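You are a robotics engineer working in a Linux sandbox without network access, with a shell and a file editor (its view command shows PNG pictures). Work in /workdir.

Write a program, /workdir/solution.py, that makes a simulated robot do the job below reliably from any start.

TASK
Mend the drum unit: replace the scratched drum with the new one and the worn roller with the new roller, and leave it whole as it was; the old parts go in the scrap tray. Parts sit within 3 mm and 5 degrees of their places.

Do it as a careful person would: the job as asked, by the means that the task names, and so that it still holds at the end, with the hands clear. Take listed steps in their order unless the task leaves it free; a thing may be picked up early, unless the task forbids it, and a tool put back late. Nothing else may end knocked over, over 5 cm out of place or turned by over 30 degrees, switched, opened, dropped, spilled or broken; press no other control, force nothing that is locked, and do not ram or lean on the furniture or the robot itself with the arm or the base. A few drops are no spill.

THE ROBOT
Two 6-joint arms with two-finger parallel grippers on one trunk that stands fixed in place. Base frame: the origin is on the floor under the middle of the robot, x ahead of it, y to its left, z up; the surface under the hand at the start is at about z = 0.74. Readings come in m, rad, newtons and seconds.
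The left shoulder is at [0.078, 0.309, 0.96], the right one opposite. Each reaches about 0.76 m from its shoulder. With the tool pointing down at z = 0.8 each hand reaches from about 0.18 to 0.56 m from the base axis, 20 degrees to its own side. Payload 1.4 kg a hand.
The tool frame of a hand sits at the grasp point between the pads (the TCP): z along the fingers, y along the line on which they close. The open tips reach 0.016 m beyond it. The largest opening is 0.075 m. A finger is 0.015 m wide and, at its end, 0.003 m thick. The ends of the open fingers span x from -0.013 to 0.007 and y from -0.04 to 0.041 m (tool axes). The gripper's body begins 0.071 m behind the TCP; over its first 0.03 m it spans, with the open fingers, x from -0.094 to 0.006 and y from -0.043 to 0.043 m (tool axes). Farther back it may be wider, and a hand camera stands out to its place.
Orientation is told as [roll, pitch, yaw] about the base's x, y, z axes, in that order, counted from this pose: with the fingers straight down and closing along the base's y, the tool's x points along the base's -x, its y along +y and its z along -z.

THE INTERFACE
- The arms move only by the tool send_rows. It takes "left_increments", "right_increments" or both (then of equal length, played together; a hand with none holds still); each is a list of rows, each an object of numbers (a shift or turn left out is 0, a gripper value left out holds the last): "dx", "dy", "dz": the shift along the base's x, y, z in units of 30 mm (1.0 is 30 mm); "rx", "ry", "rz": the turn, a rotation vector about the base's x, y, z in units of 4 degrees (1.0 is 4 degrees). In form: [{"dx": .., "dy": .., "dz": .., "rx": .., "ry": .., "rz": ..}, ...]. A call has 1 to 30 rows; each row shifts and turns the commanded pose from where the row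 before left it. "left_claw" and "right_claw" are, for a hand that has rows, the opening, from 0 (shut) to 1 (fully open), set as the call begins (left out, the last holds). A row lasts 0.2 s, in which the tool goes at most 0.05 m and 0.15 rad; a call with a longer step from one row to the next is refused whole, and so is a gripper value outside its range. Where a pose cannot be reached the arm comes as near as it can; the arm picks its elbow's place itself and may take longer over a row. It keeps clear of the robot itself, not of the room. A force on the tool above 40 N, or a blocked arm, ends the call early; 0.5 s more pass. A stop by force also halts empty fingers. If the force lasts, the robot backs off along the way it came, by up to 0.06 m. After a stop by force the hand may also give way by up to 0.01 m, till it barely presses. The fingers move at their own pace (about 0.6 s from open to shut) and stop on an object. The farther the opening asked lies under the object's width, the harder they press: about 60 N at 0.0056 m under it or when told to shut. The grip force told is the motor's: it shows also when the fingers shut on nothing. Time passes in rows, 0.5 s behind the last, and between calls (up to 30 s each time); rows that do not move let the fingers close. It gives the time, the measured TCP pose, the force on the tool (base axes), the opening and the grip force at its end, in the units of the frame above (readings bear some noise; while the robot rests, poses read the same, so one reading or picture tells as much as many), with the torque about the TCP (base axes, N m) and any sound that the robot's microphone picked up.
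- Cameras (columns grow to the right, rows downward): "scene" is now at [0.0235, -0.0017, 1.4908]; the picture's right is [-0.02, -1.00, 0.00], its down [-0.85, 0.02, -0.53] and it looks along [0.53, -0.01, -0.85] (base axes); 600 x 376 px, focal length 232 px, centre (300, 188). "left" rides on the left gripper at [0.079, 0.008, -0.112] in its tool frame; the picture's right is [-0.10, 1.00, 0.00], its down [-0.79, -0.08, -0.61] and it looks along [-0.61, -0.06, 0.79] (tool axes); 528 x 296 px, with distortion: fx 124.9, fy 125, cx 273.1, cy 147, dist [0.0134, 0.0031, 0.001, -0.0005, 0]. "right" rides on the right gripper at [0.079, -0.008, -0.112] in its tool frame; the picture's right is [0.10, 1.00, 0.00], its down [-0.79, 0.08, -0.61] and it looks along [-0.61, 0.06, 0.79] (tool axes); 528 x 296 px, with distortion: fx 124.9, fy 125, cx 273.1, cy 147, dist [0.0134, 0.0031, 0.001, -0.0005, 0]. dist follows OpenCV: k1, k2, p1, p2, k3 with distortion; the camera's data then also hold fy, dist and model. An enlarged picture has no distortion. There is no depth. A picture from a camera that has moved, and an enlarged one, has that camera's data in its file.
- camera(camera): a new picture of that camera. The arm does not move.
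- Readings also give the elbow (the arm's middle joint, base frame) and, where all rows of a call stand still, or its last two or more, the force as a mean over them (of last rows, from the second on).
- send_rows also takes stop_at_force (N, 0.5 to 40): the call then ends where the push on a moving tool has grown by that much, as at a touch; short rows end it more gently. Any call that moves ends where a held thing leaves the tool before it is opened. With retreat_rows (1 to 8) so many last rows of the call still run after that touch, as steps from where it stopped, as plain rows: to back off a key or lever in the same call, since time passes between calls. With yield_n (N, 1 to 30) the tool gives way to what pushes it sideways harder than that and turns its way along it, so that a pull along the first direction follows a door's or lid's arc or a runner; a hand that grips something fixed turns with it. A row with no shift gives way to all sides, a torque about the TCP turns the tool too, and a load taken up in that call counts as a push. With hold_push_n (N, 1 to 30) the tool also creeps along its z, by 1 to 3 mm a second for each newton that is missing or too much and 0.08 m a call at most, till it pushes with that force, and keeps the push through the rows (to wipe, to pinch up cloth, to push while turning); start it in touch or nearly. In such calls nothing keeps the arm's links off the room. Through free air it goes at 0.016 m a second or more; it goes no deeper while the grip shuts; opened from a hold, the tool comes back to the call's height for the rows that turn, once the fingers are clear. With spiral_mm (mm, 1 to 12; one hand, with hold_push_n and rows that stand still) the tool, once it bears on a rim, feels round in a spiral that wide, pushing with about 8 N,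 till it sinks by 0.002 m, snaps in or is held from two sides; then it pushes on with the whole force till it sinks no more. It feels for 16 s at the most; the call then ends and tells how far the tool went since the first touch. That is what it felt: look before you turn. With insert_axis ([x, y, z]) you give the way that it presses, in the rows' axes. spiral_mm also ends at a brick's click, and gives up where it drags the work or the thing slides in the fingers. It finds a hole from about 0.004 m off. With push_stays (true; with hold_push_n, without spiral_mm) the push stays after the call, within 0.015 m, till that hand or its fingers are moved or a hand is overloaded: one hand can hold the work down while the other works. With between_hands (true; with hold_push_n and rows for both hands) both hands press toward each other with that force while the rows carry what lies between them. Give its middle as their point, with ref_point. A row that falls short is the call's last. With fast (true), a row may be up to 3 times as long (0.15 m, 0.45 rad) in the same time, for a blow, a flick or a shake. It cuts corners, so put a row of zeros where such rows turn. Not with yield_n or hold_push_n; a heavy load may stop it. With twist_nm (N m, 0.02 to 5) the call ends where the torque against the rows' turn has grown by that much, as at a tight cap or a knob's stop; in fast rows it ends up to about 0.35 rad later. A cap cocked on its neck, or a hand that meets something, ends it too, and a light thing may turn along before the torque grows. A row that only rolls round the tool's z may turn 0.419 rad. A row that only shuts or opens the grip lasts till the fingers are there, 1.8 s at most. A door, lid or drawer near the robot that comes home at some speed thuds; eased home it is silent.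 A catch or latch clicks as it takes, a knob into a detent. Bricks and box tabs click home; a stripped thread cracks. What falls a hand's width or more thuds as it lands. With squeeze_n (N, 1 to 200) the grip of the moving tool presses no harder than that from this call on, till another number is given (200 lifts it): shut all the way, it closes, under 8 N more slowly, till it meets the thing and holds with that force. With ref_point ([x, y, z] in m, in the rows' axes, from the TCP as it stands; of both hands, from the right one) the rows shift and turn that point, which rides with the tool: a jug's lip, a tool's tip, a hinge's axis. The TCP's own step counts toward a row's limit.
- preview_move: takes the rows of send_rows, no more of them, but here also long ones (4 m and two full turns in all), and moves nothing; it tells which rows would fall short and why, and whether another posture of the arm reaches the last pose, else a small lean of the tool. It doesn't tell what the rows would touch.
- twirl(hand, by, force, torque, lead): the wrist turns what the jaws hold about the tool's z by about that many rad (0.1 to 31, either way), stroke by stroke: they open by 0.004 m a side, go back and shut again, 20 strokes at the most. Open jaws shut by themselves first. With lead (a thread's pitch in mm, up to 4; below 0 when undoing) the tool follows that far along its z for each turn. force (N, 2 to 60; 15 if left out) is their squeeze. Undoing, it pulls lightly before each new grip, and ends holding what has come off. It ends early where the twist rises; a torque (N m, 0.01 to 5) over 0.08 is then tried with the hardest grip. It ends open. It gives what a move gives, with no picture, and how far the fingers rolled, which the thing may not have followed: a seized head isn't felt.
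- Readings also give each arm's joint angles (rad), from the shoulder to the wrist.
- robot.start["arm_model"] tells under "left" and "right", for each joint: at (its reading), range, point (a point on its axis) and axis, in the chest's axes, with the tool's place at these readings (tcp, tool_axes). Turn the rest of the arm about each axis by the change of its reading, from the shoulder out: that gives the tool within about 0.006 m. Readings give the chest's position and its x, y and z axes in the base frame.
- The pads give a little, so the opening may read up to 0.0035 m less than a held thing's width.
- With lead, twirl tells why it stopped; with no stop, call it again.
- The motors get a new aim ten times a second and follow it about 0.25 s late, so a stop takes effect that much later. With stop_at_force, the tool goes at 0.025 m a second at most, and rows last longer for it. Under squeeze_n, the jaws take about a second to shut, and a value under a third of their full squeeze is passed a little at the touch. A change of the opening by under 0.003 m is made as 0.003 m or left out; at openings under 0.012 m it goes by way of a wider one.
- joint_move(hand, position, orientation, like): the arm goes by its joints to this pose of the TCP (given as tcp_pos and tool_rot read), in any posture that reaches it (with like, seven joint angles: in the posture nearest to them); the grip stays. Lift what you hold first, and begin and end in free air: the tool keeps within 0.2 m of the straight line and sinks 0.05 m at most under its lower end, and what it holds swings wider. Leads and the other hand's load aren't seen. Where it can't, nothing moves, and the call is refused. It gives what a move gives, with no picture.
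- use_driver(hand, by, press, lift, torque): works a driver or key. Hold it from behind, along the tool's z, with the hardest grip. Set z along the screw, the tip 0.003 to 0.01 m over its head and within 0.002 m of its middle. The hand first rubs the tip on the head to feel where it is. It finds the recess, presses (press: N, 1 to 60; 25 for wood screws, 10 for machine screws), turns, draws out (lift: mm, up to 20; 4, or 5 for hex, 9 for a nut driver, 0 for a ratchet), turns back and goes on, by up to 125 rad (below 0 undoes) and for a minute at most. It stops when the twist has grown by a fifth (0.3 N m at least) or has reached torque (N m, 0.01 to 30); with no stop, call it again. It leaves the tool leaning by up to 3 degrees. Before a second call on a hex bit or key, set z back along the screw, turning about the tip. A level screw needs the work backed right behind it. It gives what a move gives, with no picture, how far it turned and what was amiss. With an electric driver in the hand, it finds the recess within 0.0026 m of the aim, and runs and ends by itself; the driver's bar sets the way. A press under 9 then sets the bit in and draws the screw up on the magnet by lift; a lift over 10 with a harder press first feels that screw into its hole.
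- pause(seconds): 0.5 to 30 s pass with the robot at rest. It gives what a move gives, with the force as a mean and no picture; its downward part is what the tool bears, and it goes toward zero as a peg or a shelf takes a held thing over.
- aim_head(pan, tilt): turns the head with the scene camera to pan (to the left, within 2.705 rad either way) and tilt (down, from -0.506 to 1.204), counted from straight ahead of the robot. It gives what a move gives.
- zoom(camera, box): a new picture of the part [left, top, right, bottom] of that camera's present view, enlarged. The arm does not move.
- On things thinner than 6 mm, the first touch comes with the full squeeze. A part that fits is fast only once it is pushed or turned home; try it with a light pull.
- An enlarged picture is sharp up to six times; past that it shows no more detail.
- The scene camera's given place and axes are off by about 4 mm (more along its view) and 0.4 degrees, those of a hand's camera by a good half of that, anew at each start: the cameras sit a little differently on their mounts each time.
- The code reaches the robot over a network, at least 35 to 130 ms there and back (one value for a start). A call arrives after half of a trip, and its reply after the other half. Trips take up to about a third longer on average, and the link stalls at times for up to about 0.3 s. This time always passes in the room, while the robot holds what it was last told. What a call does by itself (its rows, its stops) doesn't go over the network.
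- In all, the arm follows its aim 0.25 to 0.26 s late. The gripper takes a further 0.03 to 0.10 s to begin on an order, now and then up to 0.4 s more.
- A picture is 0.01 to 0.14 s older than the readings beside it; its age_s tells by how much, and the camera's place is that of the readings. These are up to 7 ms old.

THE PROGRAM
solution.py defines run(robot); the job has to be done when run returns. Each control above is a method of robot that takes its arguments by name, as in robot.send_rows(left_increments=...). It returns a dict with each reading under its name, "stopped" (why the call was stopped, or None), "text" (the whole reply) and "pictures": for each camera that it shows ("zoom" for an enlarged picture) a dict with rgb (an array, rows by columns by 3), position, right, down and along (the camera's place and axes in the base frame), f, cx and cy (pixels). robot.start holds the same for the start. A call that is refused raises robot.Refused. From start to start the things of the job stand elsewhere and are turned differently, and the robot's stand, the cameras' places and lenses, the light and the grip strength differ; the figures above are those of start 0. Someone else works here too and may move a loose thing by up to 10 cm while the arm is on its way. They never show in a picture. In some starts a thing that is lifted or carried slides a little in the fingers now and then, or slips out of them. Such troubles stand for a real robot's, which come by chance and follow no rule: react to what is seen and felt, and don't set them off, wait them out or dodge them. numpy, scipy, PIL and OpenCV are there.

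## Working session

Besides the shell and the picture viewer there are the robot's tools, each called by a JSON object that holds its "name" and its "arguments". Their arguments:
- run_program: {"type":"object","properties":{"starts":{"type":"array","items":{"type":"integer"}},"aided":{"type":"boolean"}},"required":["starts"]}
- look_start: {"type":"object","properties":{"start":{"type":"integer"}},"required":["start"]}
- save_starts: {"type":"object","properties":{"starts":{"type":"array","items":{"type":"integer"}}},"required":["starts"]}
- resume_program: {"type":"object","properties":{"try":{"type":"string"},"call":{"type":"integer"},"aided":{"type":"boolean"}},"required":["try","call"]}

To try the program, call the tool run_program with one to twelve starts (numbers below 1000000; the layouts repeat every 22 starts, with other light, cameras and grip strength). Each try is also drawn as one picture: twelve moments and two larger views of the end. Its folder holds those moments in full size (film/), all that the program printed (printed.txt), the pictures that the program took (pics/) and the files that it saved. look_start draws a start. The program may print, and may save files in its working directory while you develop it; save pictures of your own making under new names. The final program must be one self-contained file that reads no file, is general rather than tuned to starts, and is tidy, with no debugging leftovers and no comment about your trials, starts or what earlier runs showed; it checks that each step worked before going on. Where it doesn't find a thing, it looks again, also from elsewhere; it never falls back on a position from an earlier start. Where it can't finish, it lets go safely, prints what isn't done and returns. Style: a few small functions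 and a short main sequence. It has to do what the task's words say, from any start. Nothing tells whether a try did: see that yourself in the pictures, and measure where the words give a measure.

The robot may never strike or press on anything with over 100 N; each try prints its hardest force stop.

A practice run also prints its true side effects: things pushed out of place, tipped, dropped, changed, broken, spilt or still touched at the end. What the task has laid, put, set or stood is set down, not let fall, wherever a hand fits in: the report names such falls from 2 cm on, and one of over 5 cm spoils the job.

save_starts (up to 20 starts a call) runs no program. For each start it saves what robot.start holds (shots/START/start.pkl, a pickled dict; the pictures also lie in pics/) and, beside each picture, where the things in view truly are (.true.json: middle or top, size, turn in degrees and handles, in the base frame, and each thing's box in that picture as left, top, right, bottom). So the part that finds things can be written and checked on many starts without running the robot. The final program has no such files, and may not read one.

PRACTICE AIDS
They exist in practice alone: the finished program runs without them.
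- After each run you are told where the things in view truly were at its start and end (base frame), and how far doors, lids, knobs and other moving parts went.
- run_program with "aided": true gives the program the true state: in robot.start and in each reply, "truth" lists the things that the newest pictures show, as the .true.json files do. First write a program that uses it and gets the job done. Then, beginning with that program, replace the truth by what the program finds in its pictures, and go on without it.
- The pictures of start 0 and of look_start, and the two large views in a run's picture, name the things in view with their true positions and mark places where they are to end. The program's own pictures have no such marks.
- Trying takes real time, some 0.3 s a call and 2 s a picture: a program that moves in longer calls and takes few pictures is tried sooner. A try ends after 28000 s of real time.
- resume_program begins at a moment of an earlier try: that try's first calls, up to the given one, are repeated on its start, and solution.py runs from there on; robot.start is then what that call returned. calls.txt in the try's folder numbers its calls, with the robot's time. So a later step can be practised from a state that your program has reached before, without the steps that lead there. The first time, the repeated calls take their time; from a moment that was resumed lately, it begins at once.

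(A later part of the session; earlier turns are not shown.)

```bash
cd /workdir; cat src/g_job.py src/z_main.py; cat build.py dev.py lg.sh
```

```text
# ---------------------------------------------------------------- moves

CRUISE = TABLE + 92
GENTLE, FIRM = 22, 200


def carrier(bench, part):
    return next((arm for arm in bench.arms if arm.load is part), None)


def fly(arm, target, gap=None):
    """Go up, over everything on the table and down to a pose, with whatever the hand carries."""
    load = np.vstack([HAND_SKIN, *([carry(arm.load.local, arm.load.skin)] if arm.load else [])])
    rise, drop = (max(CRUISE - carry(frame, load)[:, 2].min(), 0) for frame in (arm.pose, target))
    if rise > 3:
        arm.step([0, 0, rise])
    arm.travel(shift(z=drop) @ target, load, gap=gap)
    if norm(arm.way(shift(z=drop) @ target)[:3]) > 30:
        raise Trouble('the arm was held up')
    arm.settle(target, 4)


def withdraw(arm):
    """Take an arm straight up and out of the head's view."""
    arm.ease()
    if norm(arm.way(arm.home)[:3]) > 30:
        arm.step([0, 0, max(CRUISE + 30 - arm.pose[2, 3], 1)], pace=12)
        arm.travel(arm.home)


def look_round(bench, thing):
    """Look for a thing with the hands' cameras: where it should be, then to either side. Tells if it was found."""
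    x, y = thing.pose[:2, 3]
    for aside in (0, 150, -150):
        arm, frame = vantage(bench, np.clip(x, 280, 640), np.clip(y + aside, -400, 500))
        fly(arm, frame, 75)
        if bench.housing.known:
            bench.look(arm, bench.housing)
        found = bench.search(thing, arm)
        withdraw(arm)
        if found:
            bench.watch(thing)
            return True
    return False


def find(bench, thing):
    """Find a thing where it was last seen or else anywhere."""
    if not (thing.known and bench.watch(thing) or bench.search(thing) or look_round(bench, thing)):
        raise Missing(f'the {thing.name} is not to be seen')


def locate(bench, part):
    """Find a part where it was left, in its seat or anywhere; one that has strayed is also seen from close by."""
    if not (bench.lies(part) or bench.seated(part)):
        part.lose()
        if not bench.search(part) | look_round(bench, part):
            raise Missing(f'the {part.name} is not to be seen')


def close_in(bench, arm, thing, local, gap, rise=14):
    """Bring the hand to a pose that is given in a thing's frame, looking on the way."""
    fly(arm, shift(z=HOVER) @ thing.pose @ local, gap)
    if not bench.look(arm, thing):
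        raise Trouble(f'the {thing.name} is not where it was')
    for _ in range(4):
        arm.settle(shift(z=rise) @ thing.pose @ local, 1.5)
        if not bench.look(arm, thing, (thing.pose @ local @ shift(z=16))[:3, 3]):
            raise Trouble(f'the {thing.name} is lost from sight')
        error = arm.way(shift(z=rise) @ thing.pose @ local)
        if norm(error[:2]) < 3 and norm(error[3:]) < 0.03:
            break
    arm.settle(shift(z=4) @ thing.pose @ local, pace=8)
    arm.go(thing.pose @ local, pace=3)


def hold_down(bench, arm, hold):
    bench.tried[kind(arm, hold)] += 0.3
    close_in(bench, arm, bench.housing, hold, 0, rise=35)
    arm.snapped = False
    arm.press(HOLD_FORCE)
    if arm.force() < HOLD_FORCE - 8:
        raise Trouble('the finger found no hold on the housing')


def grasp(arm, part, width):
    """Close the fingers on a part, higher up if they meet what it sits on. A gentle grip lets a push fit slide out."""
    for _ in range(3):
        arm.grip(0, squeeze_n=FIRM if part.round else GENTLE)
        excess = arm.gap + 1 - width
        if abs(excess) < 2.5:
            return
        arm.grip(width + 12)
        if excess < 0:
            break
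        arm.step([0, 0, 3], after=[STILL])
    raise Trouble(f'the grip missed the {part.name}')


def take(bench, arm, part, grip):
    """Grip a part and lift it clear."""
    close_in(bench, arm, part, grip.frame, grip.width + 12)
    grasp(arm, part, grip.width)
    parent, local = part.parent, part.local
    lift = part.entry + 14 if parent else 20
    part.attach(arm.hand)
    arm.load, part.fast, part.askew = part, False, False
    arm.step([0, 0, lift], pace=3, after=[STILL] * 2)
    if arm.force() < -7:
        arm.step([0, 0, -lift], pace=3)
        release(arm)
        part.parent, part.local = parent, local
        raise Trouble(f'the {part.name} is stuck')
    if not part.round:
        arm.grip(0, squeeze_n=FIRM)


def pick_up(bench, part, places):
    """Take a part so that it can go to one of the places; the other hand holds the housing against a pull."""
    options = plans(bench, part, places)
    snapped = options and part.parent is bench.housing and not part.round
    plan, hold = plan_with_hold(bench, part, options) if snapped else (next(iter(options), None), None)
    if plan is None:
        return False
    bench.tried[kind(plan.arm, plan.grip.frame)] += 0.5
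    part.local = part.local @ inv(part.pose) @ plan.stance
    if hold:
        hold_down(bench, hold.arm, hold.frame)
    take(bench, plan.arm, part, plan.grip)
    if hold:
        withdraw(hold.arm)
    return True


def release(arm):
    arm.load.attach(None)
    arm.load = None
    arm.grip(arm.gap + 11)
    arm.step([0, 0, 35], pace=8)


def set_down(bench, arm, part, place, ground=None):
    """Lower a part till it rests on the table, or on another ground, and let go."""
    fly(arm, shift(z=45) @ place @ inv(part.local))
    if ground:
        local = inv(ground.pose) @ place
        if not bench.look(arm, ground):
            raise Trouble(f'the {ground.name} is not where it was')
        place = ground.pose @ local
        arm.settle(shift(z=45) @ place @ inv(part.local), 3)
    else:
        bench.inspect(arm)
    arm.settle(shift(z=6) @ place @ inv(part.local), 2, pace=10)
    arm.press(0)
    arm.ease()
    release(arm)
    if not part.round:
        rest = max(part.rests, key=lambda rest: rest[2, :3] @ place[2, :3])
        place = shift(z=TABLE) @ turn('z', heading(place @ inv(rest))) @ rest
    part.local = pose((*part.pose[:2, 3], place[2, 3]), place[:3, :3])


def lay_in_tray(bench, arm, part, place):
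    set_down(bench, arm, part, place, bench.tray)


def line_up(bench, arm, part, seat, rise):
    """Hold a part over its seat, correcting till the camera sees it there."""
    focus = seat @ shift(-122 * part.round)
    for _ in range(6):
        arm.settle(shift(z=rise) @ bench.housing.pose @ seat @ inv(part.local))
        detail = None if part is bench.guard else (shift(z=rise - 8) @ bench.housing.pose @ focus)[:3, 3]
        if not bench.look(arm, bench.housing, detail):
            raise Trouble('the housing is lost from sight')
        if (bench.misfit(part, shift(z=rise) @ seat) < (0.8, 1.5 if part.round else 0.8, 2.5)).all():
            return


def sink(bench, arm, part, seat, rise):
    """Lower a part into the housing; if it does not follow, lift it out again. Tells if it followed."""
    arm.go(shift(z=rise) @ bench.housing.pose @ seat @ inv(part.local), pace=3)
    bench.look(arm, bench.housing)
    followed = bench.misfit(part, shift(z=rise) @ seat)[2] < 7.8
    if not followed:
        arm.step([0, 0, part.entry + 10 - rise], pace=4)
        bench.look(arm, bench.housing)
    return followed


def insert(bench, arm, part, place):
    """Put a part into the housing, push it home if it snaps, and let go."""
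    seat = inv(bench.housing.pose) @ place
    fly(arm, shift(z=part.entry + 25) @ place @ inv(part.local))
    if not bench.look(arm, bench.housing):
        raise Trouble('the housing is not where it was')
    for _ in range(3):
        line_up(bench, arm, part, seat, part.entry + 5)
        arm.snapped = False
        if all(sink(bench, arm, part, seat, rise) for rise in ((part.entry - 14, 0) if part.round else (0,))):
            break
    else:
        raise Trouble(f'the {part.name} catches on the housing')
    if not part.round:
        arm.press(PUSH_FORCE)
        arm.ease(rest=8)
    release(arm)
    part.parent, part.local, part.fast = bench.housing, seat, arm.snapped


# ---------------------------------------------------------------- the job

def is_parked(bench, part):
    return part.parent is None and part.height() < 3 and part.gap_to([bench.housing, bench.tray]) > 8


def is_scrapped(bench, part):
    return (abs(carry(inv(bench.tray.pose), part.corners)) < (152, 57, 52)).all()


def is_mounted(bench, part):
    return part.parent is bench.housing and (part.round or part.fast)


Goal = namedtuple('Goal', 'words places leave reached')
PARK = Goal('set aside', parking_places, set_down, is_parked)
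SCRAP = Goal('in the scrap tray', tray_places, lay_in_tray, is_scrapped)
MOUNT = Goal('fitted', seat_places, insert, is_mounted)


def advance(bench, part, goal):
    """Take a part to its goal or, if no hand can do that in one go, to a place on the table that is a step nearer."""
    bench.map_ground()
    places, leave = goal.places(bench, part), goal.leave
    for _ in range(4):
        if carrier(bench, part) or pick_up(bench, part, places):
            arm = carrier(bench, part)
            _, stance = best_place(bench, arm, part, Grip(inv(part.local), arm.gap - 2), places, play=-1)
            if stance is not None:
                return leave(bench, arm, part, stance)
        places, leave = stopovers(bench, part, places), set_down
    raise Missing(f'no way to move the {part.name} is found')


def take_stock(bench, part, goal):
    """See where a part and the things that it goes between are now; a dropped part may hide the housing."""
    if not (bench.watch(bench.housing) or part.known):
        locate(bench, part)
    for thing in (bench.housing, bench.tray) if goal is SCRAP else (bench.housing,):
        find(bench, thing)
    if not carrier(bench, part):
        locate(bench, part)


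def bring(bench, part, goal):
    """Work on a part till it is seen at its goal."""
    bench.tried.clear()
    misses = 0
    for attempts_left in range(14, -1, -1):
        try:
            for arm in sorted(bench.arms, key=lambda arm: arm.touch is not None):
                withdraw(arm)
            take_stock(bench, part, goal)
            if not carrier(bench, part) and goal.reached(bench, part):
                return True
            if attempts_left:
                advance(bench, part, goal)
        except (Trouble, bench.robot.Refused) as trouble:
            print(f'{part.name}: {trouble}')
            misses += isinstance(trouble, Missing)
            if misses == 3:
                break
    return False


def survey(bench):
    """Move the arms out of the view, find the things and set up the hands' cameras."""
    for arm in bench.arms:
        arm.travel(arm.home, gap=75)
    bench.robot.aim_head(pan=0.05, tilt=1.05)
    bench.scene = Body([], camera_pose(bench.robot.camera(camera='scene')['pictures']['scene']))
    find(bench, bench.housing)
    bench.scene_doubt = np.zeros(6)
    for thing in (bench.tray, bench.new_drum, bench.new_roller):
        find(bench, thing)
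    for arm in bench.arms:
        for y in (60, 160, 260):
            arm.travel(shift(270, bench.housing.pose[1, 3] + y * arm.side, CRUISE + 25) @ DOWN)
            if bench.align_camera(arm):
                break
        withdraw(arm)
    bench.map_ground()


def job_steps(bench):
    """Each part with its goal, in order; the last steps look over what still shows of the work."""
    fasteners, old_parts = (*bench.clips, bench.guard), (bench.old_drum, bench.worn_roller)
    stages = ((fasteners[::-1], PARK), (old_parts, SCRAP), ((bench.new_roller, bench.new_drum, *fasteners), MOUNT),
              (old_parts, SCRAP), (bench.clips, MOUNT))
    return [(part, goal) for parts, goal in stages for part in parts]


def let_go(bench):
    """Set down what a hand still holds and take both hands away."""
    for arm in bench.arms:
        if arm.load:
            bring(bench, arm.load, PARK)
    for arm in sorted(bench.arms, key=lambda arm: arm.touch is not None):
        withdraw(arm)


def run(robot):
    bench = Bench(robot)
    steps = job_steps(bench)
    undone = list(steps)
    try:
        survey(bench)
        for part, goal in steps:
            if bring(bench, part, goal):
                undone.remove((part, goal))
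            elif goal is not SCRAP or part.parent is bench.housing:
                break
            let_go(bench)
    except (Trouble, robot.Refused) as trouble:
        print(trouble)
    let_go(bench)
    for part, goal in dict.fromkeys(undone):
        print(f'Not done: the {part.name} is not {goal.words}.')
    if not undone:
        print('The drum unit is mended.')
import sys,pickle
# usage: build.py [final] | build.py dev exp.py
import glob,os
mods=sorted(glob.glob('src/[a-y]_*.py'))
src=''.join(open(f).read() for f in mods)
if sys.argv[1]=='final':
    src+=open('src/z_main.py').read()
else:
    arm={s:pickle.load(open(f'shots/{s}/start.pkl','rb'))['arm_model'] for s in [0]}
    if os.path.exists('src/z_main.py'): src+=open('src/z_main.py').read()
    src+='\nARM=%r\n'%arm[0]+open('dev.py').read()+''.join(open(f).read() for f in sys.argv[2:])
open('solution.py','w').write(src)

import pickle, time, traceback, sys
np.set_printoptions(precision=1,suppress=True,linewidth=200)
_log=open('log.txt','w')
def log(*a):
    _log.write(' '.join(str(x) for x in a)+'\n'); _log.flush()
def show(d): return np.r_[d[:3],np.degrees(d[3:])].round(1)
def xyz(T): return np.r_[T[:3,3],Rotation.from_matrix(T[:3,:3]).as_euler('xyz',degrees=True)].round(1)
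class Spy:
    n=0; truth=None; last=None
    def __init__(s,r): s.r=r; s.start=r.start; s.Refused=r.Refused
    def __getattr__(s,name):
        f=getattr(s.r,name)
        def call(**kw):
            r=f(**kw); Spy.n+=1
            if r.get('truth'): Spy.truth=r['truth']
            if name=='send_rows':
                for h in('left','right'):
                    if h+'_increments' not in kw: continue
                    extra=[l[:200] for l in r['text'].split('\n') if not l.startswith(('left_','right_','chest','head','clock','left joints','right joints'))]
                    log(f'    #{Spy.n}',h[0],'t',r['clock'],'p',(np.array(r[h+'_tcp_pos'])*1000).round(1),np.degrees(r[h+'_tool_rot']).round(1),'F',np.array(r[h+'_wrist_force']),'g',round(r[h+'_finger_gap']*1000,1),round(r[h+'_finger_force']),extra or '')
            return r
        return call
def tr(*names):
    if Spy.truth is None: return
    t=Spy.truth['things'] if isinstance(Spy.truth,dict) else Spy.truth
    log('   truth',[(x['name'],x['centre'],x['yaw'],x['tilt']) for x in t if any(n in x['name'] for n in names) and 'centre' in x])
def draw(view,subjects,others,scale=1,gamma=0.6,dots=True):
    im=cv2.resize((255*(view.rgb/255.)**gamma).astype(np.uint8),None,fx=scale,fy=scale,interpolation=cv2.INTER_CUBIC)
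    P,N,C,_=outline(view,subjects,others)
    if dots and len(P):
        sc=view.focal/np.median(P[:,2]); o,st=find_edges(view,view.pixels(P),N,C,max(3,round(1.5*sc)))
        for q,a,b in zip(view.pixels(P),o,st): cv2.circle(im,tuple(((q+0.5)*scale*16-8).astype(int)),int(8*scale**.7),(255,0,255) if b<=3 else (0,255,255) if abs(a)<max(1.5,0.7*sc) else (255,255,0) if a>0 else (0,0,255),-1,cv2.LINE_8,4)
    return im[...,::-1].copy()
def _name(b): return getattr(b,'name','hand' if b.solids is PALM else 'cam' if not b.solids else 'tip')
def _err(b):
    if Spy.truth is None: return
    t=Spy.truth['things'] if isinstance(Spy.truth,dict) else Spy.truth
    c=[x for x in t if _name(b) in x['name'] and 'centre' in x]
    if not c: return
    C=np.vstack([s.corners for s in b.solids]); m=carry(b.pose,(C.min(0)+C.max(0))/2); x=min(c,key=lambda x:norm(np.array(x['centre'])*1000-m))
    return np.r_[m-np.array(x['centre'])*1000,(heading(b.pose)-x['yaw']+45)%90-45]
_fit=fit; _k=[0]
def fit(views,subjects,others,doubts,reaches=REACHES):
    _k[0]+=1; before={b:b.local for b in doubts}; guess=sys._getframe(1).f_code.co_name=='sight'
    if guess: return _fit(views,subjects,others,doubts,reaches)
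    small=[{k:v for k,v in vars(w).items() if k not in('image','edges')} for w in views]
    if not guess: pickle.dump((small,subjects,others,doubts,reaches),open(f'f{_k[0]:03}.pkl','wb'))
    M=_fit(views,subjects,others,doubts,reaches)
    sh=lambda b:{'housing':'H','scratched drum':'od','new drum':'nd','worn roller':'wr','new roller':'nr','scrap tray':'tray','guard':'G','clip':'c'}.get(_name(b),_name(b))
    fm=lambda a:'['+' '.join(f'{x+0:g}' for x in np.round(a,1)+0.)+']'
    log(f'  f{_k[0]:03} #{Spy.n} v{len(views)}',' '.join(f'{sh(s)}{M[s]*100:.0f}' for s in subjects),'|',' '.join(f'{sh(b)}{fm(xyz(inv(before[b])@b.local))}' for b in doubts if np.any(doubts[b])),'| at',fm(xyz(subjects[0].pose)[[0,1,2,5]]),*[f'{sh(b)}-true{fm(e)}' for b in subjects if b in doubts for e in [_err(b)] if e is not None])
    ims=[draw(v,subjects,others) for v in views]; ims=[np.pad(i,((0,max(j.shape[0] for j in ims)-i.shape[0]),(0,0),(0,0))) for i in ims]; cv2.imwrite(f'f{_k[0]:03}.jpg',np.hstack(ims),[cv2.IMWRITE_JPEG_QUALITY,92])
    return M
class _P(pickle.Pickler):
    pass
def _dump(obj,f):
    small,subjects,others,doubts,reaches=obj; ids={}; out=[]
    def b(x):
        if x is None: return None
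        if id(x) not in ids:
            ids[id(x)]=len(out); out.append(None)
            out[ids[id(x)]]=dict(name=_name(x),solids=[(s.corners,s.colour) for s in x.solids],local=x.local,parent=b(x.parent))
        return ids[id(x)]
    _pd(dict(views=[{**v,'camera':b(v['camera']),'rgb':cv2.imencode('.png',v['rgb'])[1]} for v in small],subjects=[b(x) for x in subjects],others=[b(x) for x in others],doubts={b(k):v for k,v in doubts.items()},reaches=reaches,bodies=out),f)
_pd=pickle.dump
class pickle: dump=staticmethod(_dump)
def _wrap(name,after=None):
    f=globals()[name]
    def g(*a,**k):
        log(name,*[getattr(x,'name') for x in a if hasattr(x,'name')],f'#{Spy.n}')
        r=f(*a,**k)
        if after: after(r,*a)
        return r
    globals()[name]=g
for _n in('bring','hold_down','set_down','insert','line_up','release','sink','look_round','stopovers'): _wrap(_n)
PARK=PARK._replace(leave=set_down)
_wrap('take',lambda r,bench,arm,part,grip:log('   grip',xyz(grip.frame@DOWN),grip.width))
_misfit=Bench.misfit
def misfit(bench,part,seat):
    r=_misfit(bench,part,seat); log('   misfit',r,xyz(inv(seat)@inv(bench.housing.pose)@part.pose)); return r
Bench.misfit=misfit
_print=print
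def print(*a): log('PRINT',*a); _print(*a)
_overview=Bench.overview
def _o(self,arm=None):
    view=_overview(self,arm); cv2.imwrite(f'over_{Spy.n}.jpg',view.rgb[...,::-1]); return view
Bench.overview=_o
_spots=Bench.spots
def _g(self,thing,arm):
    g=_spots(self,thing,arm); log('  search',thing.name,arm and arm.name,f'#{Spy.n}',np.round(g).astype(int).tolist()); tr(thing.name); return g
Bench.spots=_g
_best=Bench.best_sighting; _j=[0]
def _b(self,thing,arm,spot,heights):
    t=time.time(); s,view=_best(self,thing,arm,spot,heights); _j[0]+=1; before=thing.local; thing.local=s.pose; g=self.group(thing)
    log(f'   s{_j[0]:03}',thing.name,np.round(spot),'ev %.0f m %.2f'%s[:2],'askew'*bool(s.askew),xyz(s.pose),'h %.0f'%thing.height(),'err',_err(thing),'%.0fs'%(time.time()-t))
    cv2.imwrite(f's{_j[0]:03}.jpg',draw(view,g,self.others(g))); thing.local=before
    if self.grounds and len(heights):
        with open(f's{_j[0]:03}.pkl','wb') as f: _dump(([{k:v for k,v in vars(view).items() if k not in('image','edges')}],[thing],self.others([thing]),{self.scene:spot},heights),f)
    return s,view
Bench.best_sighting=_b
_run=run
def run(robot):
    try: _run(Spy(robot))
    except Exception:
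        log(traceback.format_exc()); _print(traceback.format_exc()[-200:])
#!/bin/bash
# usage: lg.sh run [from-pattern] 
f=$(ls -d runs/$1*/ | head -1)log.txt
grep -v '^    #' $f | grep -v guess | sed 's/  */ /g; s/-0\. /0 /g; s/\. / /g' | cut -c1-210
```

```bash
cd /workdir; cp -r src bak/src_0605; python3 build.py dev; python3 -c "import solution" ; rm -f log.txt
```

```text
(no output)
```

{"name": "run_program", "arguments": {"starts": [11,17], "aided": true}}

```text
start 11: the program ran to its end; ended at 1645 s after 1215 calls; force stops 7, the hardest at 47 N; side effects: none; picture: runs/039_start11/film.png
truly, at the start (base frame, m): drum housing middle [0.397, 0.139, 0.77], turned -141.0 degrees; new roller middle [0.503, 0.297, 0.758], turned 5.0 degrees; new drum middle [0.499, 0.342, 0.764], turned 5.0 degrees; drum guard middle [0.394, 0.142, 0.796], turned -141.0 degrees; bearing clip middle [0.485, 0.233, 0.802], turned -141.0 degrees; bearing clip middle [0.285, 0.073, 0.802], turned -141.0 degrees; scratched drum middle [0.385, 0.153, 0.784], turned -141.0 degrees; scrap top [0.555, -0.113, 0.744], turned -90.0 degrees; memory carton middle [0.275, 0.34, 0.748], turned -98.0 degrees; roller rest middle [0.501, 0.322, 0.752], turned 5.0 degrees; push pin middle [0.512, 0.455, 0.766], turned 90.0 degrees; memory card middle [0.435, 0.512, 0.761], turned -90.0 degrees; push pin middle [0.512, 0.493, 0.766], turned 90.0 degrees; memory card middle [0.47, 0.512, 0.761], turned -90.0 degrees; push pin middle [0.512, 0.531, 0.766], turned 90.0 degrees; scrap tray middle [0.555, -0.113, 0.756], turned -90.0 degrees
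truly, at the end (base frame, m): drum housing middle [0.39, 0.164, 0.77], turned -139.0 degrees; new roller middle [0.379, 0.179, 0.766], turned 41.0 degrees; new drum middle [0.378, 0.179, 0.784], turned 41.0 degrees; drum guard middle [0.387, 0.167, 0.796], turned -139.0 degrees; bearing clip middle [0.475, 0.262, 0.802], turned -140.0 degrees; bearing clip middle [0.281, 0.095, 0.802], turned -140.0 degrees; scratched drum middle [0.429, 0.072, 0.752], turned -147.0 degrees; worn roller middle [0.557, -0.131, 0.75], turned 179.0 degrees; scrap top [0.556, -0.111, 0.744], turned -90.0 degrees; memory carton middle [0.275, 0.34, 0.748], turned -98.0 degrees; memory card middle [0.435, 0.512, 0.761], turned -90.0 degrees; memory card middle [0.47, 0.512, 0.761], turned -90.0 degrees; push pin middle [0.512, 0.455, 0.766], turned 90.0 degrees; push pin middle [0.512, 0.493, 0.766], turned 90.0 degrees; push pin middle [0.512, 0.531, 0.766], turned 90.0 degrees; roller rest middle [0.499, 0.328, 0.752], turned 2.0 degrees
guard: the grip missed the guard
scratched drum: the scratched drum slipped out
scratched drum: the scratched drum is not where it was
scratched drum: the scratched drum is not where it was
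scratched drum: the scratched drum is not where it was
scratched drum: the scratched drum is not where it was
scratched drum: the scratched drum is not where it was
scratched drum: the scratched drum is not where it was
scratched drum: the scratched drum is not where it was
scratched drum: the scratched drum is not where it was
scratched drum: the scratched drum is not where it was
scratched drum: the scratched drum is not where it was
scratched drum: the scratched drum is not where it was
scratched drum: the scratched drum is not where it was
scratched drum: the scratched drum is not where it was
new roller: the new roller is not where it was
new roller: the new roller is not where it was
new roller: the new roller is lost from sight
new roller: the new roller is not where it was
new roller: the new roller is not where it was
new roller: the new roller is not where it was
new roller: the new roller is not where it was
new roller: the new roller is lost from sight
new roller: the new roller is not where it was
new roller: the new roller is not where it was
new roller: the new roller catches on the housing
new roller: the new roller catches on the housing
scratched drum: the scratched drum is not where it was
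scratched drum: the scratched drum is not where it was
scratched drum: the scratched drum is not where it was
scratched drum: the scratched drum is not where it was
scratched drum: the scratched drum is not where it was
scratched drum: the scratched drum is not where it was
scratched drum: the scratched drum is not where it was
scratched drum: the scratched drum is not where it was
scratched drum: the scratched drum is not where it was
scratched drum: the scratched drum is not where it was
scratched drum: the scratched drum is not where it was
scratched drum: the scratched drum is not where it was
scratched drum: the scratched drum is not where it was
scratched drum: the scratched drum is not where it was
Not done: the scratched drum is not in the scrap tray.

start 17: the program ran to its end; ended at 826 s after 664 calls; force stops 0; side effects: none; picture: runs/039_start17/film.png
truly, at the start (base frame, m): drum housing middle [0.386, -0.01, 0.77], turned -140.0 degrees; new roller middle [0.533, 0.162, 0.758], turned 12.0 degrees; new drum middle [0.524, 0.206, 0.764], turned 12.0 degrees; drum guard middle [0.383, -0.007, 0.796], turned -140.0 degrees; bearing clip middle [0.471, 0.087, 0.802], turned -140.0 degrees; bearing clip middle [0.276, -0.078, 0.802], turned -140.0 degrees; scratched drum middle [0.374, 0.004, 0.784], turned -140.0 degrees; scrap top [0.555, -0.263, 0.744], turned -90.0 degrees; memory carton middle [0.275, 0.19, 0.748], turned -98.0 degrees; roller rest middle [0.528, 0.187, 0.752], turned 12.0 degrees; push pin middle [0.512, 0.305, 0.766], turned 90.0 degrees; scrap tray middle [0.555, -0.263, 0.756], turned -90.0 degrees; memory card middle [0.435, 0.362, 0.761], turned -90.0 degrees; memory card middle [0.47, 0.362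, 0.761], turned -90.0 degrees; push pin middle [0.512, 0.343, 0.766], turned 90.0 degrees; push pin middle [0.512, 0.381, 0.766], turned 90.0 degrees
truly, at the end (base frame, m): drum housing middle [0.384, -0.01, 0.77], turned -139.0 degrees; new roller middle [0.371, 0.004, 0.766], turned 41.0 degrees; new drum middle [0.372, 0.005, 0.784], turned 41.0 degrees; drum guard middle [0.381, -0.006, 0.796], turned -139.0 degrees; bearing clip middle [0.468, 0.089, 0.802], turned -139.0 degrees; bearing clip middle [0.275, -0.08, 0.802], turned -139.0 degrees; scratched drum middle [0.555, -0.285, 0.756], turned 180.0 degrees; worn roller middle [0.555, -0.233, 0.75], turned 180.0 degrees; scrap top [0.555, -0.263, 0.744], turned -90.0 degrees; memory card middle [0.435, 0.362, 0.761], turned -90.0 degrees; memory card middle [0.47, 0.362, 0.761], turned -90.0 degrees; memory carton middle [0.275, 0.19, 0.748], turned -98.0 degrees; push pin middle [0.512, 0.419, 0.766], turned 90.0 degrees; push pin middle [0.512, 0.381, 0.766], turned 90.0 degrees; push pin middle [0.512, 0.343, 0.766], turned 90.0 degrees; push pin middle [0.512, 0.305, 0.766], turned 90.0 degrees
The drum unit is mended.
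```

```bash
cd /workdir; ./lg.sh 039_start11 | awk '/bring scratched/{f=1} f' | head -70
```

```text
bring scratched drum #271
 f283 #272 v1 H92 od77 wr0 | H[0 0 0 0 0 0] | at [390.1 148.6 740 -144.1] H-true[-3.8 -3.6 0 -0.1]
 f284 #273 v1 H90 od76 wr0 | H[0 0 0 0 0 0] | at [390.1 148.6 740 -144.1] H-true[-3.8 -3.6 0 -0.1]
 f285 #274 v1 tray90 | tray[0 0.1 0 0 0 0] | at [552.1 -117.1 740 0]
 f286 #275 v1 od81 | od[0.5 0.1 -0.2 0 0 0] | at [378.6 163.6 783.8 -144.1] od-true[-4.4 -4.4 -0.2 -0.1]
 misfit [0.5 0.1 0.2] [ 0.5 0.1 -0.2 0 0 0 ]
take right scratched drum #276
 f287 #280 v1 H91 od0 wr0 | H[-0.5 0 0 0 0 0] | at [390.4 148.9 740 -144.1] H-true[-3.4 -3.3 0 -0.1]
 f288 #280 v2 H89 od64 wr0 | hand[-1.2 -0.2 0.8 0.2 0.7 -0.1] H[0 0 0 0 0 0] | at [390.4 148.9 740 -144.1] H-true[-3.4 -3.3 0 -0.1]
 f289 #283 v1 H79 od52 wr0 | H[0.5 -0.2 0 0 0 0.1] | at [389.9 148.8 740 -144] H-true[-4 -3.4 0 0]
 f290 #284 v3 H66 od54 wr0 | hand[0.5 -2.5 -1.4 -0.8 0.1 0.3] H[0.1 0 0 0 0 0] | at [389.8 148.7 740 -144] H-true[-4 -3.5 0 0]
 f291 #284 v3 H66 od53 wr0 | hand[0.5 0.2 -1.7 -0.9 0 0.4] H[0.1 0 0 0 0 0] | at [389.8 148.7 740 -144] H-true[-4 -3.5 0 0]
 f292 #284 v3 H66 od54 wr0 | hand[0.5 0.2 -1.5 -0.8 0.1 0.3] H[0.1 0 0 0 0 0] | at [389.8 148.7 740 -144] H-true[-4 -3.5 0 0]
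 grip [-40.4 0 8.6 0 -25 0 ] 24
set_down right scratched drum scrap tray #294
PRINT scratched drum: the scratched drum slipped out
 f293 #299 v1 H93 wr57 | H[-0.1 0 0 0 0 -0.1] | at [389.9 148.8 740 -144.1] H-true[-3.9 -3.4 0 -0.1]
 f294 #300 v1 H93 wr60 | H[0 0 0 0 0 0] | at [389.9 148.7 740 -144.1] H-true[-3.9 -3.5 0 -0.1]
 f295 #301 v1 tray90 | tray[0 0 0 0 0 0] | at [552.1 -117.1 740 0]
 f296 #302 v1 od4 | od[-0.1 0.2 0.1 0 -0.1 -0.1] | at [379 164.1 784.1 -144.3] od-true[-50 93.1 32.1 2.7]
 search scratched drum None #303 [[489, 30, 18], [425, 71, 33], [603, -195, 0], [668, -197, 177], [719, -196, 174]]
 truth [('scratched drum', [0.429, 0.071, 0.752], -147.0, 38)]
 s011 scratched drum [489 30 18.] ev -9 m 0.15 askew [513.7 45.9 776.1 0 11.9 31 ] h 0 err [ 84.7 -25.1 24.1 -2 ] 5s
 s012 scratched drum [425 71 33.] ev 39 m 0.54 [424.7 67.7 752 0 0 33.7] h 0 err [-4.3 -3.3 0 0.7] 8s
 s013 scratched drum [ 603 -195 0.] ev 3 m 0.28 askew [ 557.6 -202.7 816 0 -14.4 4.2] h 35 err [ 128.6 -273.7 64 -28.8] 8s
 s014 scratched drum [ 668 -197 177.] ev -12 m 0.07 askew [ 641 -187.5 765.3 0 6.5 -178.4] h 0 err [ 212 -258.5 13.3 -31.4] 8s
 s015 scratched drum [ 719 -196 174.] ev -7 m 0.09 askew [ 720.4 -197.5 773.9 0 -10.9 176.8] h 0 err [ 291.4 -268.5 21.9 -36.2] 8s
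 f457 #309 v1 od57 | od[0 0 1.4 0 0 0] | at [424.7 67.7 753.4 33.8] od-true[-4.3 -3.3 1.4 0.8]
 f458 #309 v1 od54 | od[0 0 1.4 0 0 0] | at [424.7 67.7 753.4 33.8] od-true[-4.3 -3.3 1.4 0.8]
 f459 #309 v1 od57 | od[0 0 1.4 0 0 0] | at [424.7 67.7 753.4 33.8] od-true[-4.3 -3.3 1.4 0.8]
look_round scratched drum #309
 f460 #313 v1 H84 wr16 | H[-0.2 0 0 0 0 0] | at [390.1 148.9 740 -144.1] H-true[-3.8 -3.3 0 -0.1]
 f461 #313 v2 H84 wr48 | hand[-1.1 -2.9 -1.3 -0.7 -0.6 0.4] H[0 0 0 0 0 0] | at [390.1 148.9 740 -144.1] H-true[-3.8 -3.3 0 -0.1]
 search scratched drum left #314 [[425, 68, 34], [425, 71, 33], [663, 508, 81], [582, 406, 3], [616, -10, 87]]
 truth [('scratched drum', [0.429, 0.071, 0.752], -147.0, 38)]
 s016 scratched drum [425 68 34.] ev 47 m 0.63 [424.1 67.1 752 0 0 33.8] h 0 err [-4.9 -3.9 0 0.8] 18s
 s017 scratched drum [425 71 33.] ev 48 m 0.67 [424.3 66.6 752 0 0 33.6] h 0 err [-4.7 -4.4 0 0.6] 8s
 s018 scratched drum [663 508 81.] ev 7 m 0.17 askew [646.9 495.3 768.5 0 4.7 82 ] h 7 err [217.9 424.3 16.5 -41 ] 8s
 s019 scratched drum [582 406 3.] ev 11 m 0.29 askew [560.3 413.8 756.5 0 0.5 0.9] h 3 err [131.3 342.8 4.5 -32.1] 8s
 s020 scratched drum [616 -10 87.] ev -9 m 0.01 askew [584.3 -8.7 778.1 0 13 99.3] h 0 err [155.3 -79.7 26.1 -23.7] 8s
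 f622 #320 v1 od54 | od[-0.2 0.4 2.3 0 0.1 0.1] | at [423.9 66.9 754.3 33.7] od-true[-5.1 -4.1 2.3 0.7]
 f623 #320 v1 od51 | od[-0.2 0.5 2.2 0 0 0] | at [423.9 67 754.2 33.7] od-true[-5.1 -4 2.2 0.7]
 f624 #320 v1 od54 | od[-0.2 0.4 2.3 0 0.1 0.1] | at [423.9 66.9 754.3 33.7] od-true[-5.1 -4.1 2.3 0.7]
 f625 #321 v1 od56 | od[-0.3 -0.1 2.5 0 0.1 -0.1] | at [423.9 66.9 754.5 33.7] od-true[-5.1 -4.1 2.5 0.7]
 f626 #321 v1 od58 | od[-0.3 2.6 2.6 0 0.1 -0.1] | at [424 66.8 754.6 33.7] od-true[-5 -4.2 2.6 0.7]
 f627 #321 v1 od58 | od[-0.3 2.7 2.5 0 0.1 -0.1] | at [424 66.8 754.5 33.7] od-true[-5 -4.2 2.5 0.7]
 f628 #324 v1 od49 | od[0.7 0.5 -0.5 0 -0.1 0] | at [424.3 67.7 753.9 33.7] od-true[-4.7 -3.3 1.9 0.7]
 f629 #324 v1 od51 | od[0.7 0.5 -0.4 0 0 0] | at [424.3 67.6 754.1 33.7] od-true[-4.7 -3.4 2.1 0.7]
 f630 #324 v1 od49 | od[0.7 0.5 -0.5 0 -0.1 0] | at [424.3 67.7 753.9 33.7] od-true[-4.7 -3.3 1.9 0.7]
take right scratched drum #325
 f631 #328 v1 od39 | od[0.7 -4.4 -2.6 0 0 -1] hand[-0.1 0.3 -0.4 0 0 0] | at [427.3 64.4 751.5 32.7] od-true[-1.7 -6.6 -0.5 -0.3]
 f632 #328 v1 od38 | od[0.6 -0.7 -1.6 0 0.1 -0.1] hand[0 0 -0.2 0 -0.1 0] | at [426.7 65 752.5 33.6] od-true[-2.3 -6 0.5 0.6]
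 f633 #328 v1 od38 | od[0.7 -1.5 -2.3 0 0 -0.7] hand[0 0.1 -0.3 0 0 0] | at [427.2 64.4 751.8 33] od-true[-1.8 -6.6 -0.2 0]
PRINT scratched drum: the scratched drum is not where it was
 f634 #331 v1 H93 wr60 | H[0.2 0 0 0 0 0] | at [389.9 148.7 740 -144.1] H-true[-3.9 -3.5 0 -0.1]
 f635 #332 v1 H93 wr60 | H[0 0 0 0 0 0] | at [389.9 148.7 740 -144.1] H-true[-3.9 -3.5 0 -0.1]
 f636 #333 v1 tray92 | tray[0 0 0 0 0 0] | at [552.1 -117.1 740 0]
 f637 #334 v1 od54 | od[0.2 0 -0.1 0 0 0] | at [424.4 67.7 754 33.7] od-true[-4.6 -3.3 2 0.7]
 f638 #334 v1 od53 | od[0.2 0 -0.1 0 0 0] | at [424.4 67.7 754 33.7] od-true[-4.6 -3.3 2 0.7]
 f639 #334 v1 od54 | od[0.2 0 -0.1 0 0 0] | at [424.4 67.7 754 33.7] od-true[-4.6 -3.3 2 0.7]
take right scratched drum #335
 f640 #338 v1 od35 | od[0.5 -4.7 -3.1 0 -0.1 -1.4] hand[-0.1 0.3 -0.4 0 0.1 0] | at [427.5 64 750.9 32.3] od-true[-1.5 -7 -1.1 -0.7]
 f641 #338 v1 od33 | od[0.4 -0.2 -2.2 0 0.1 0] hand[-0.1 0 -0.3 0 -0.1 0] | at [426.4 65.5 751.8 33.8] od-true[-2.6 -5.5 -0.2 0.8]
 f642 #338 v1 od35 | od[0.7 -1.6 -3.8 0 -0.1 -1] hand[-0.1 0.1 -0.5 0 0.1 0] | at [427.4 64.4 750.2 32.7] od-true[-1.6 -6.6 -1.8 -0.3]
PRINT scratched drum: the scratched drum is not where it was
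 f643 #341 v1 H93 wr60 | H[0 0 0 0 0 0] | at [389.9 148.7 740 -144.1] H-true[-3.9 -3.5 0 -0.1]
 f644 #342 v1 H93 wr60 | H[0 0 0 0 0 0] | at [389.9 148.7 740 -144.1] H-true[-3.9 -3.5 0 -0.1]
 f645 #343 v1 tray91 | tray[0 0 0 0 0 0] | at [552.1 -117.1 740 0]
 f646 #344 v1 od56 | od[0 0 -0.1 0 0 0] | at [424.5 67.7 753.9 33.7] od-true[-4.5 -3.3 1.9 0.7]
 f647 #344 v1 od54 | od[0.1 0 -0.2 0 0 0] | at [424.5 67.7 753.8 33.7] od-true[-4.5 -3.3 1.8 0.7]
```

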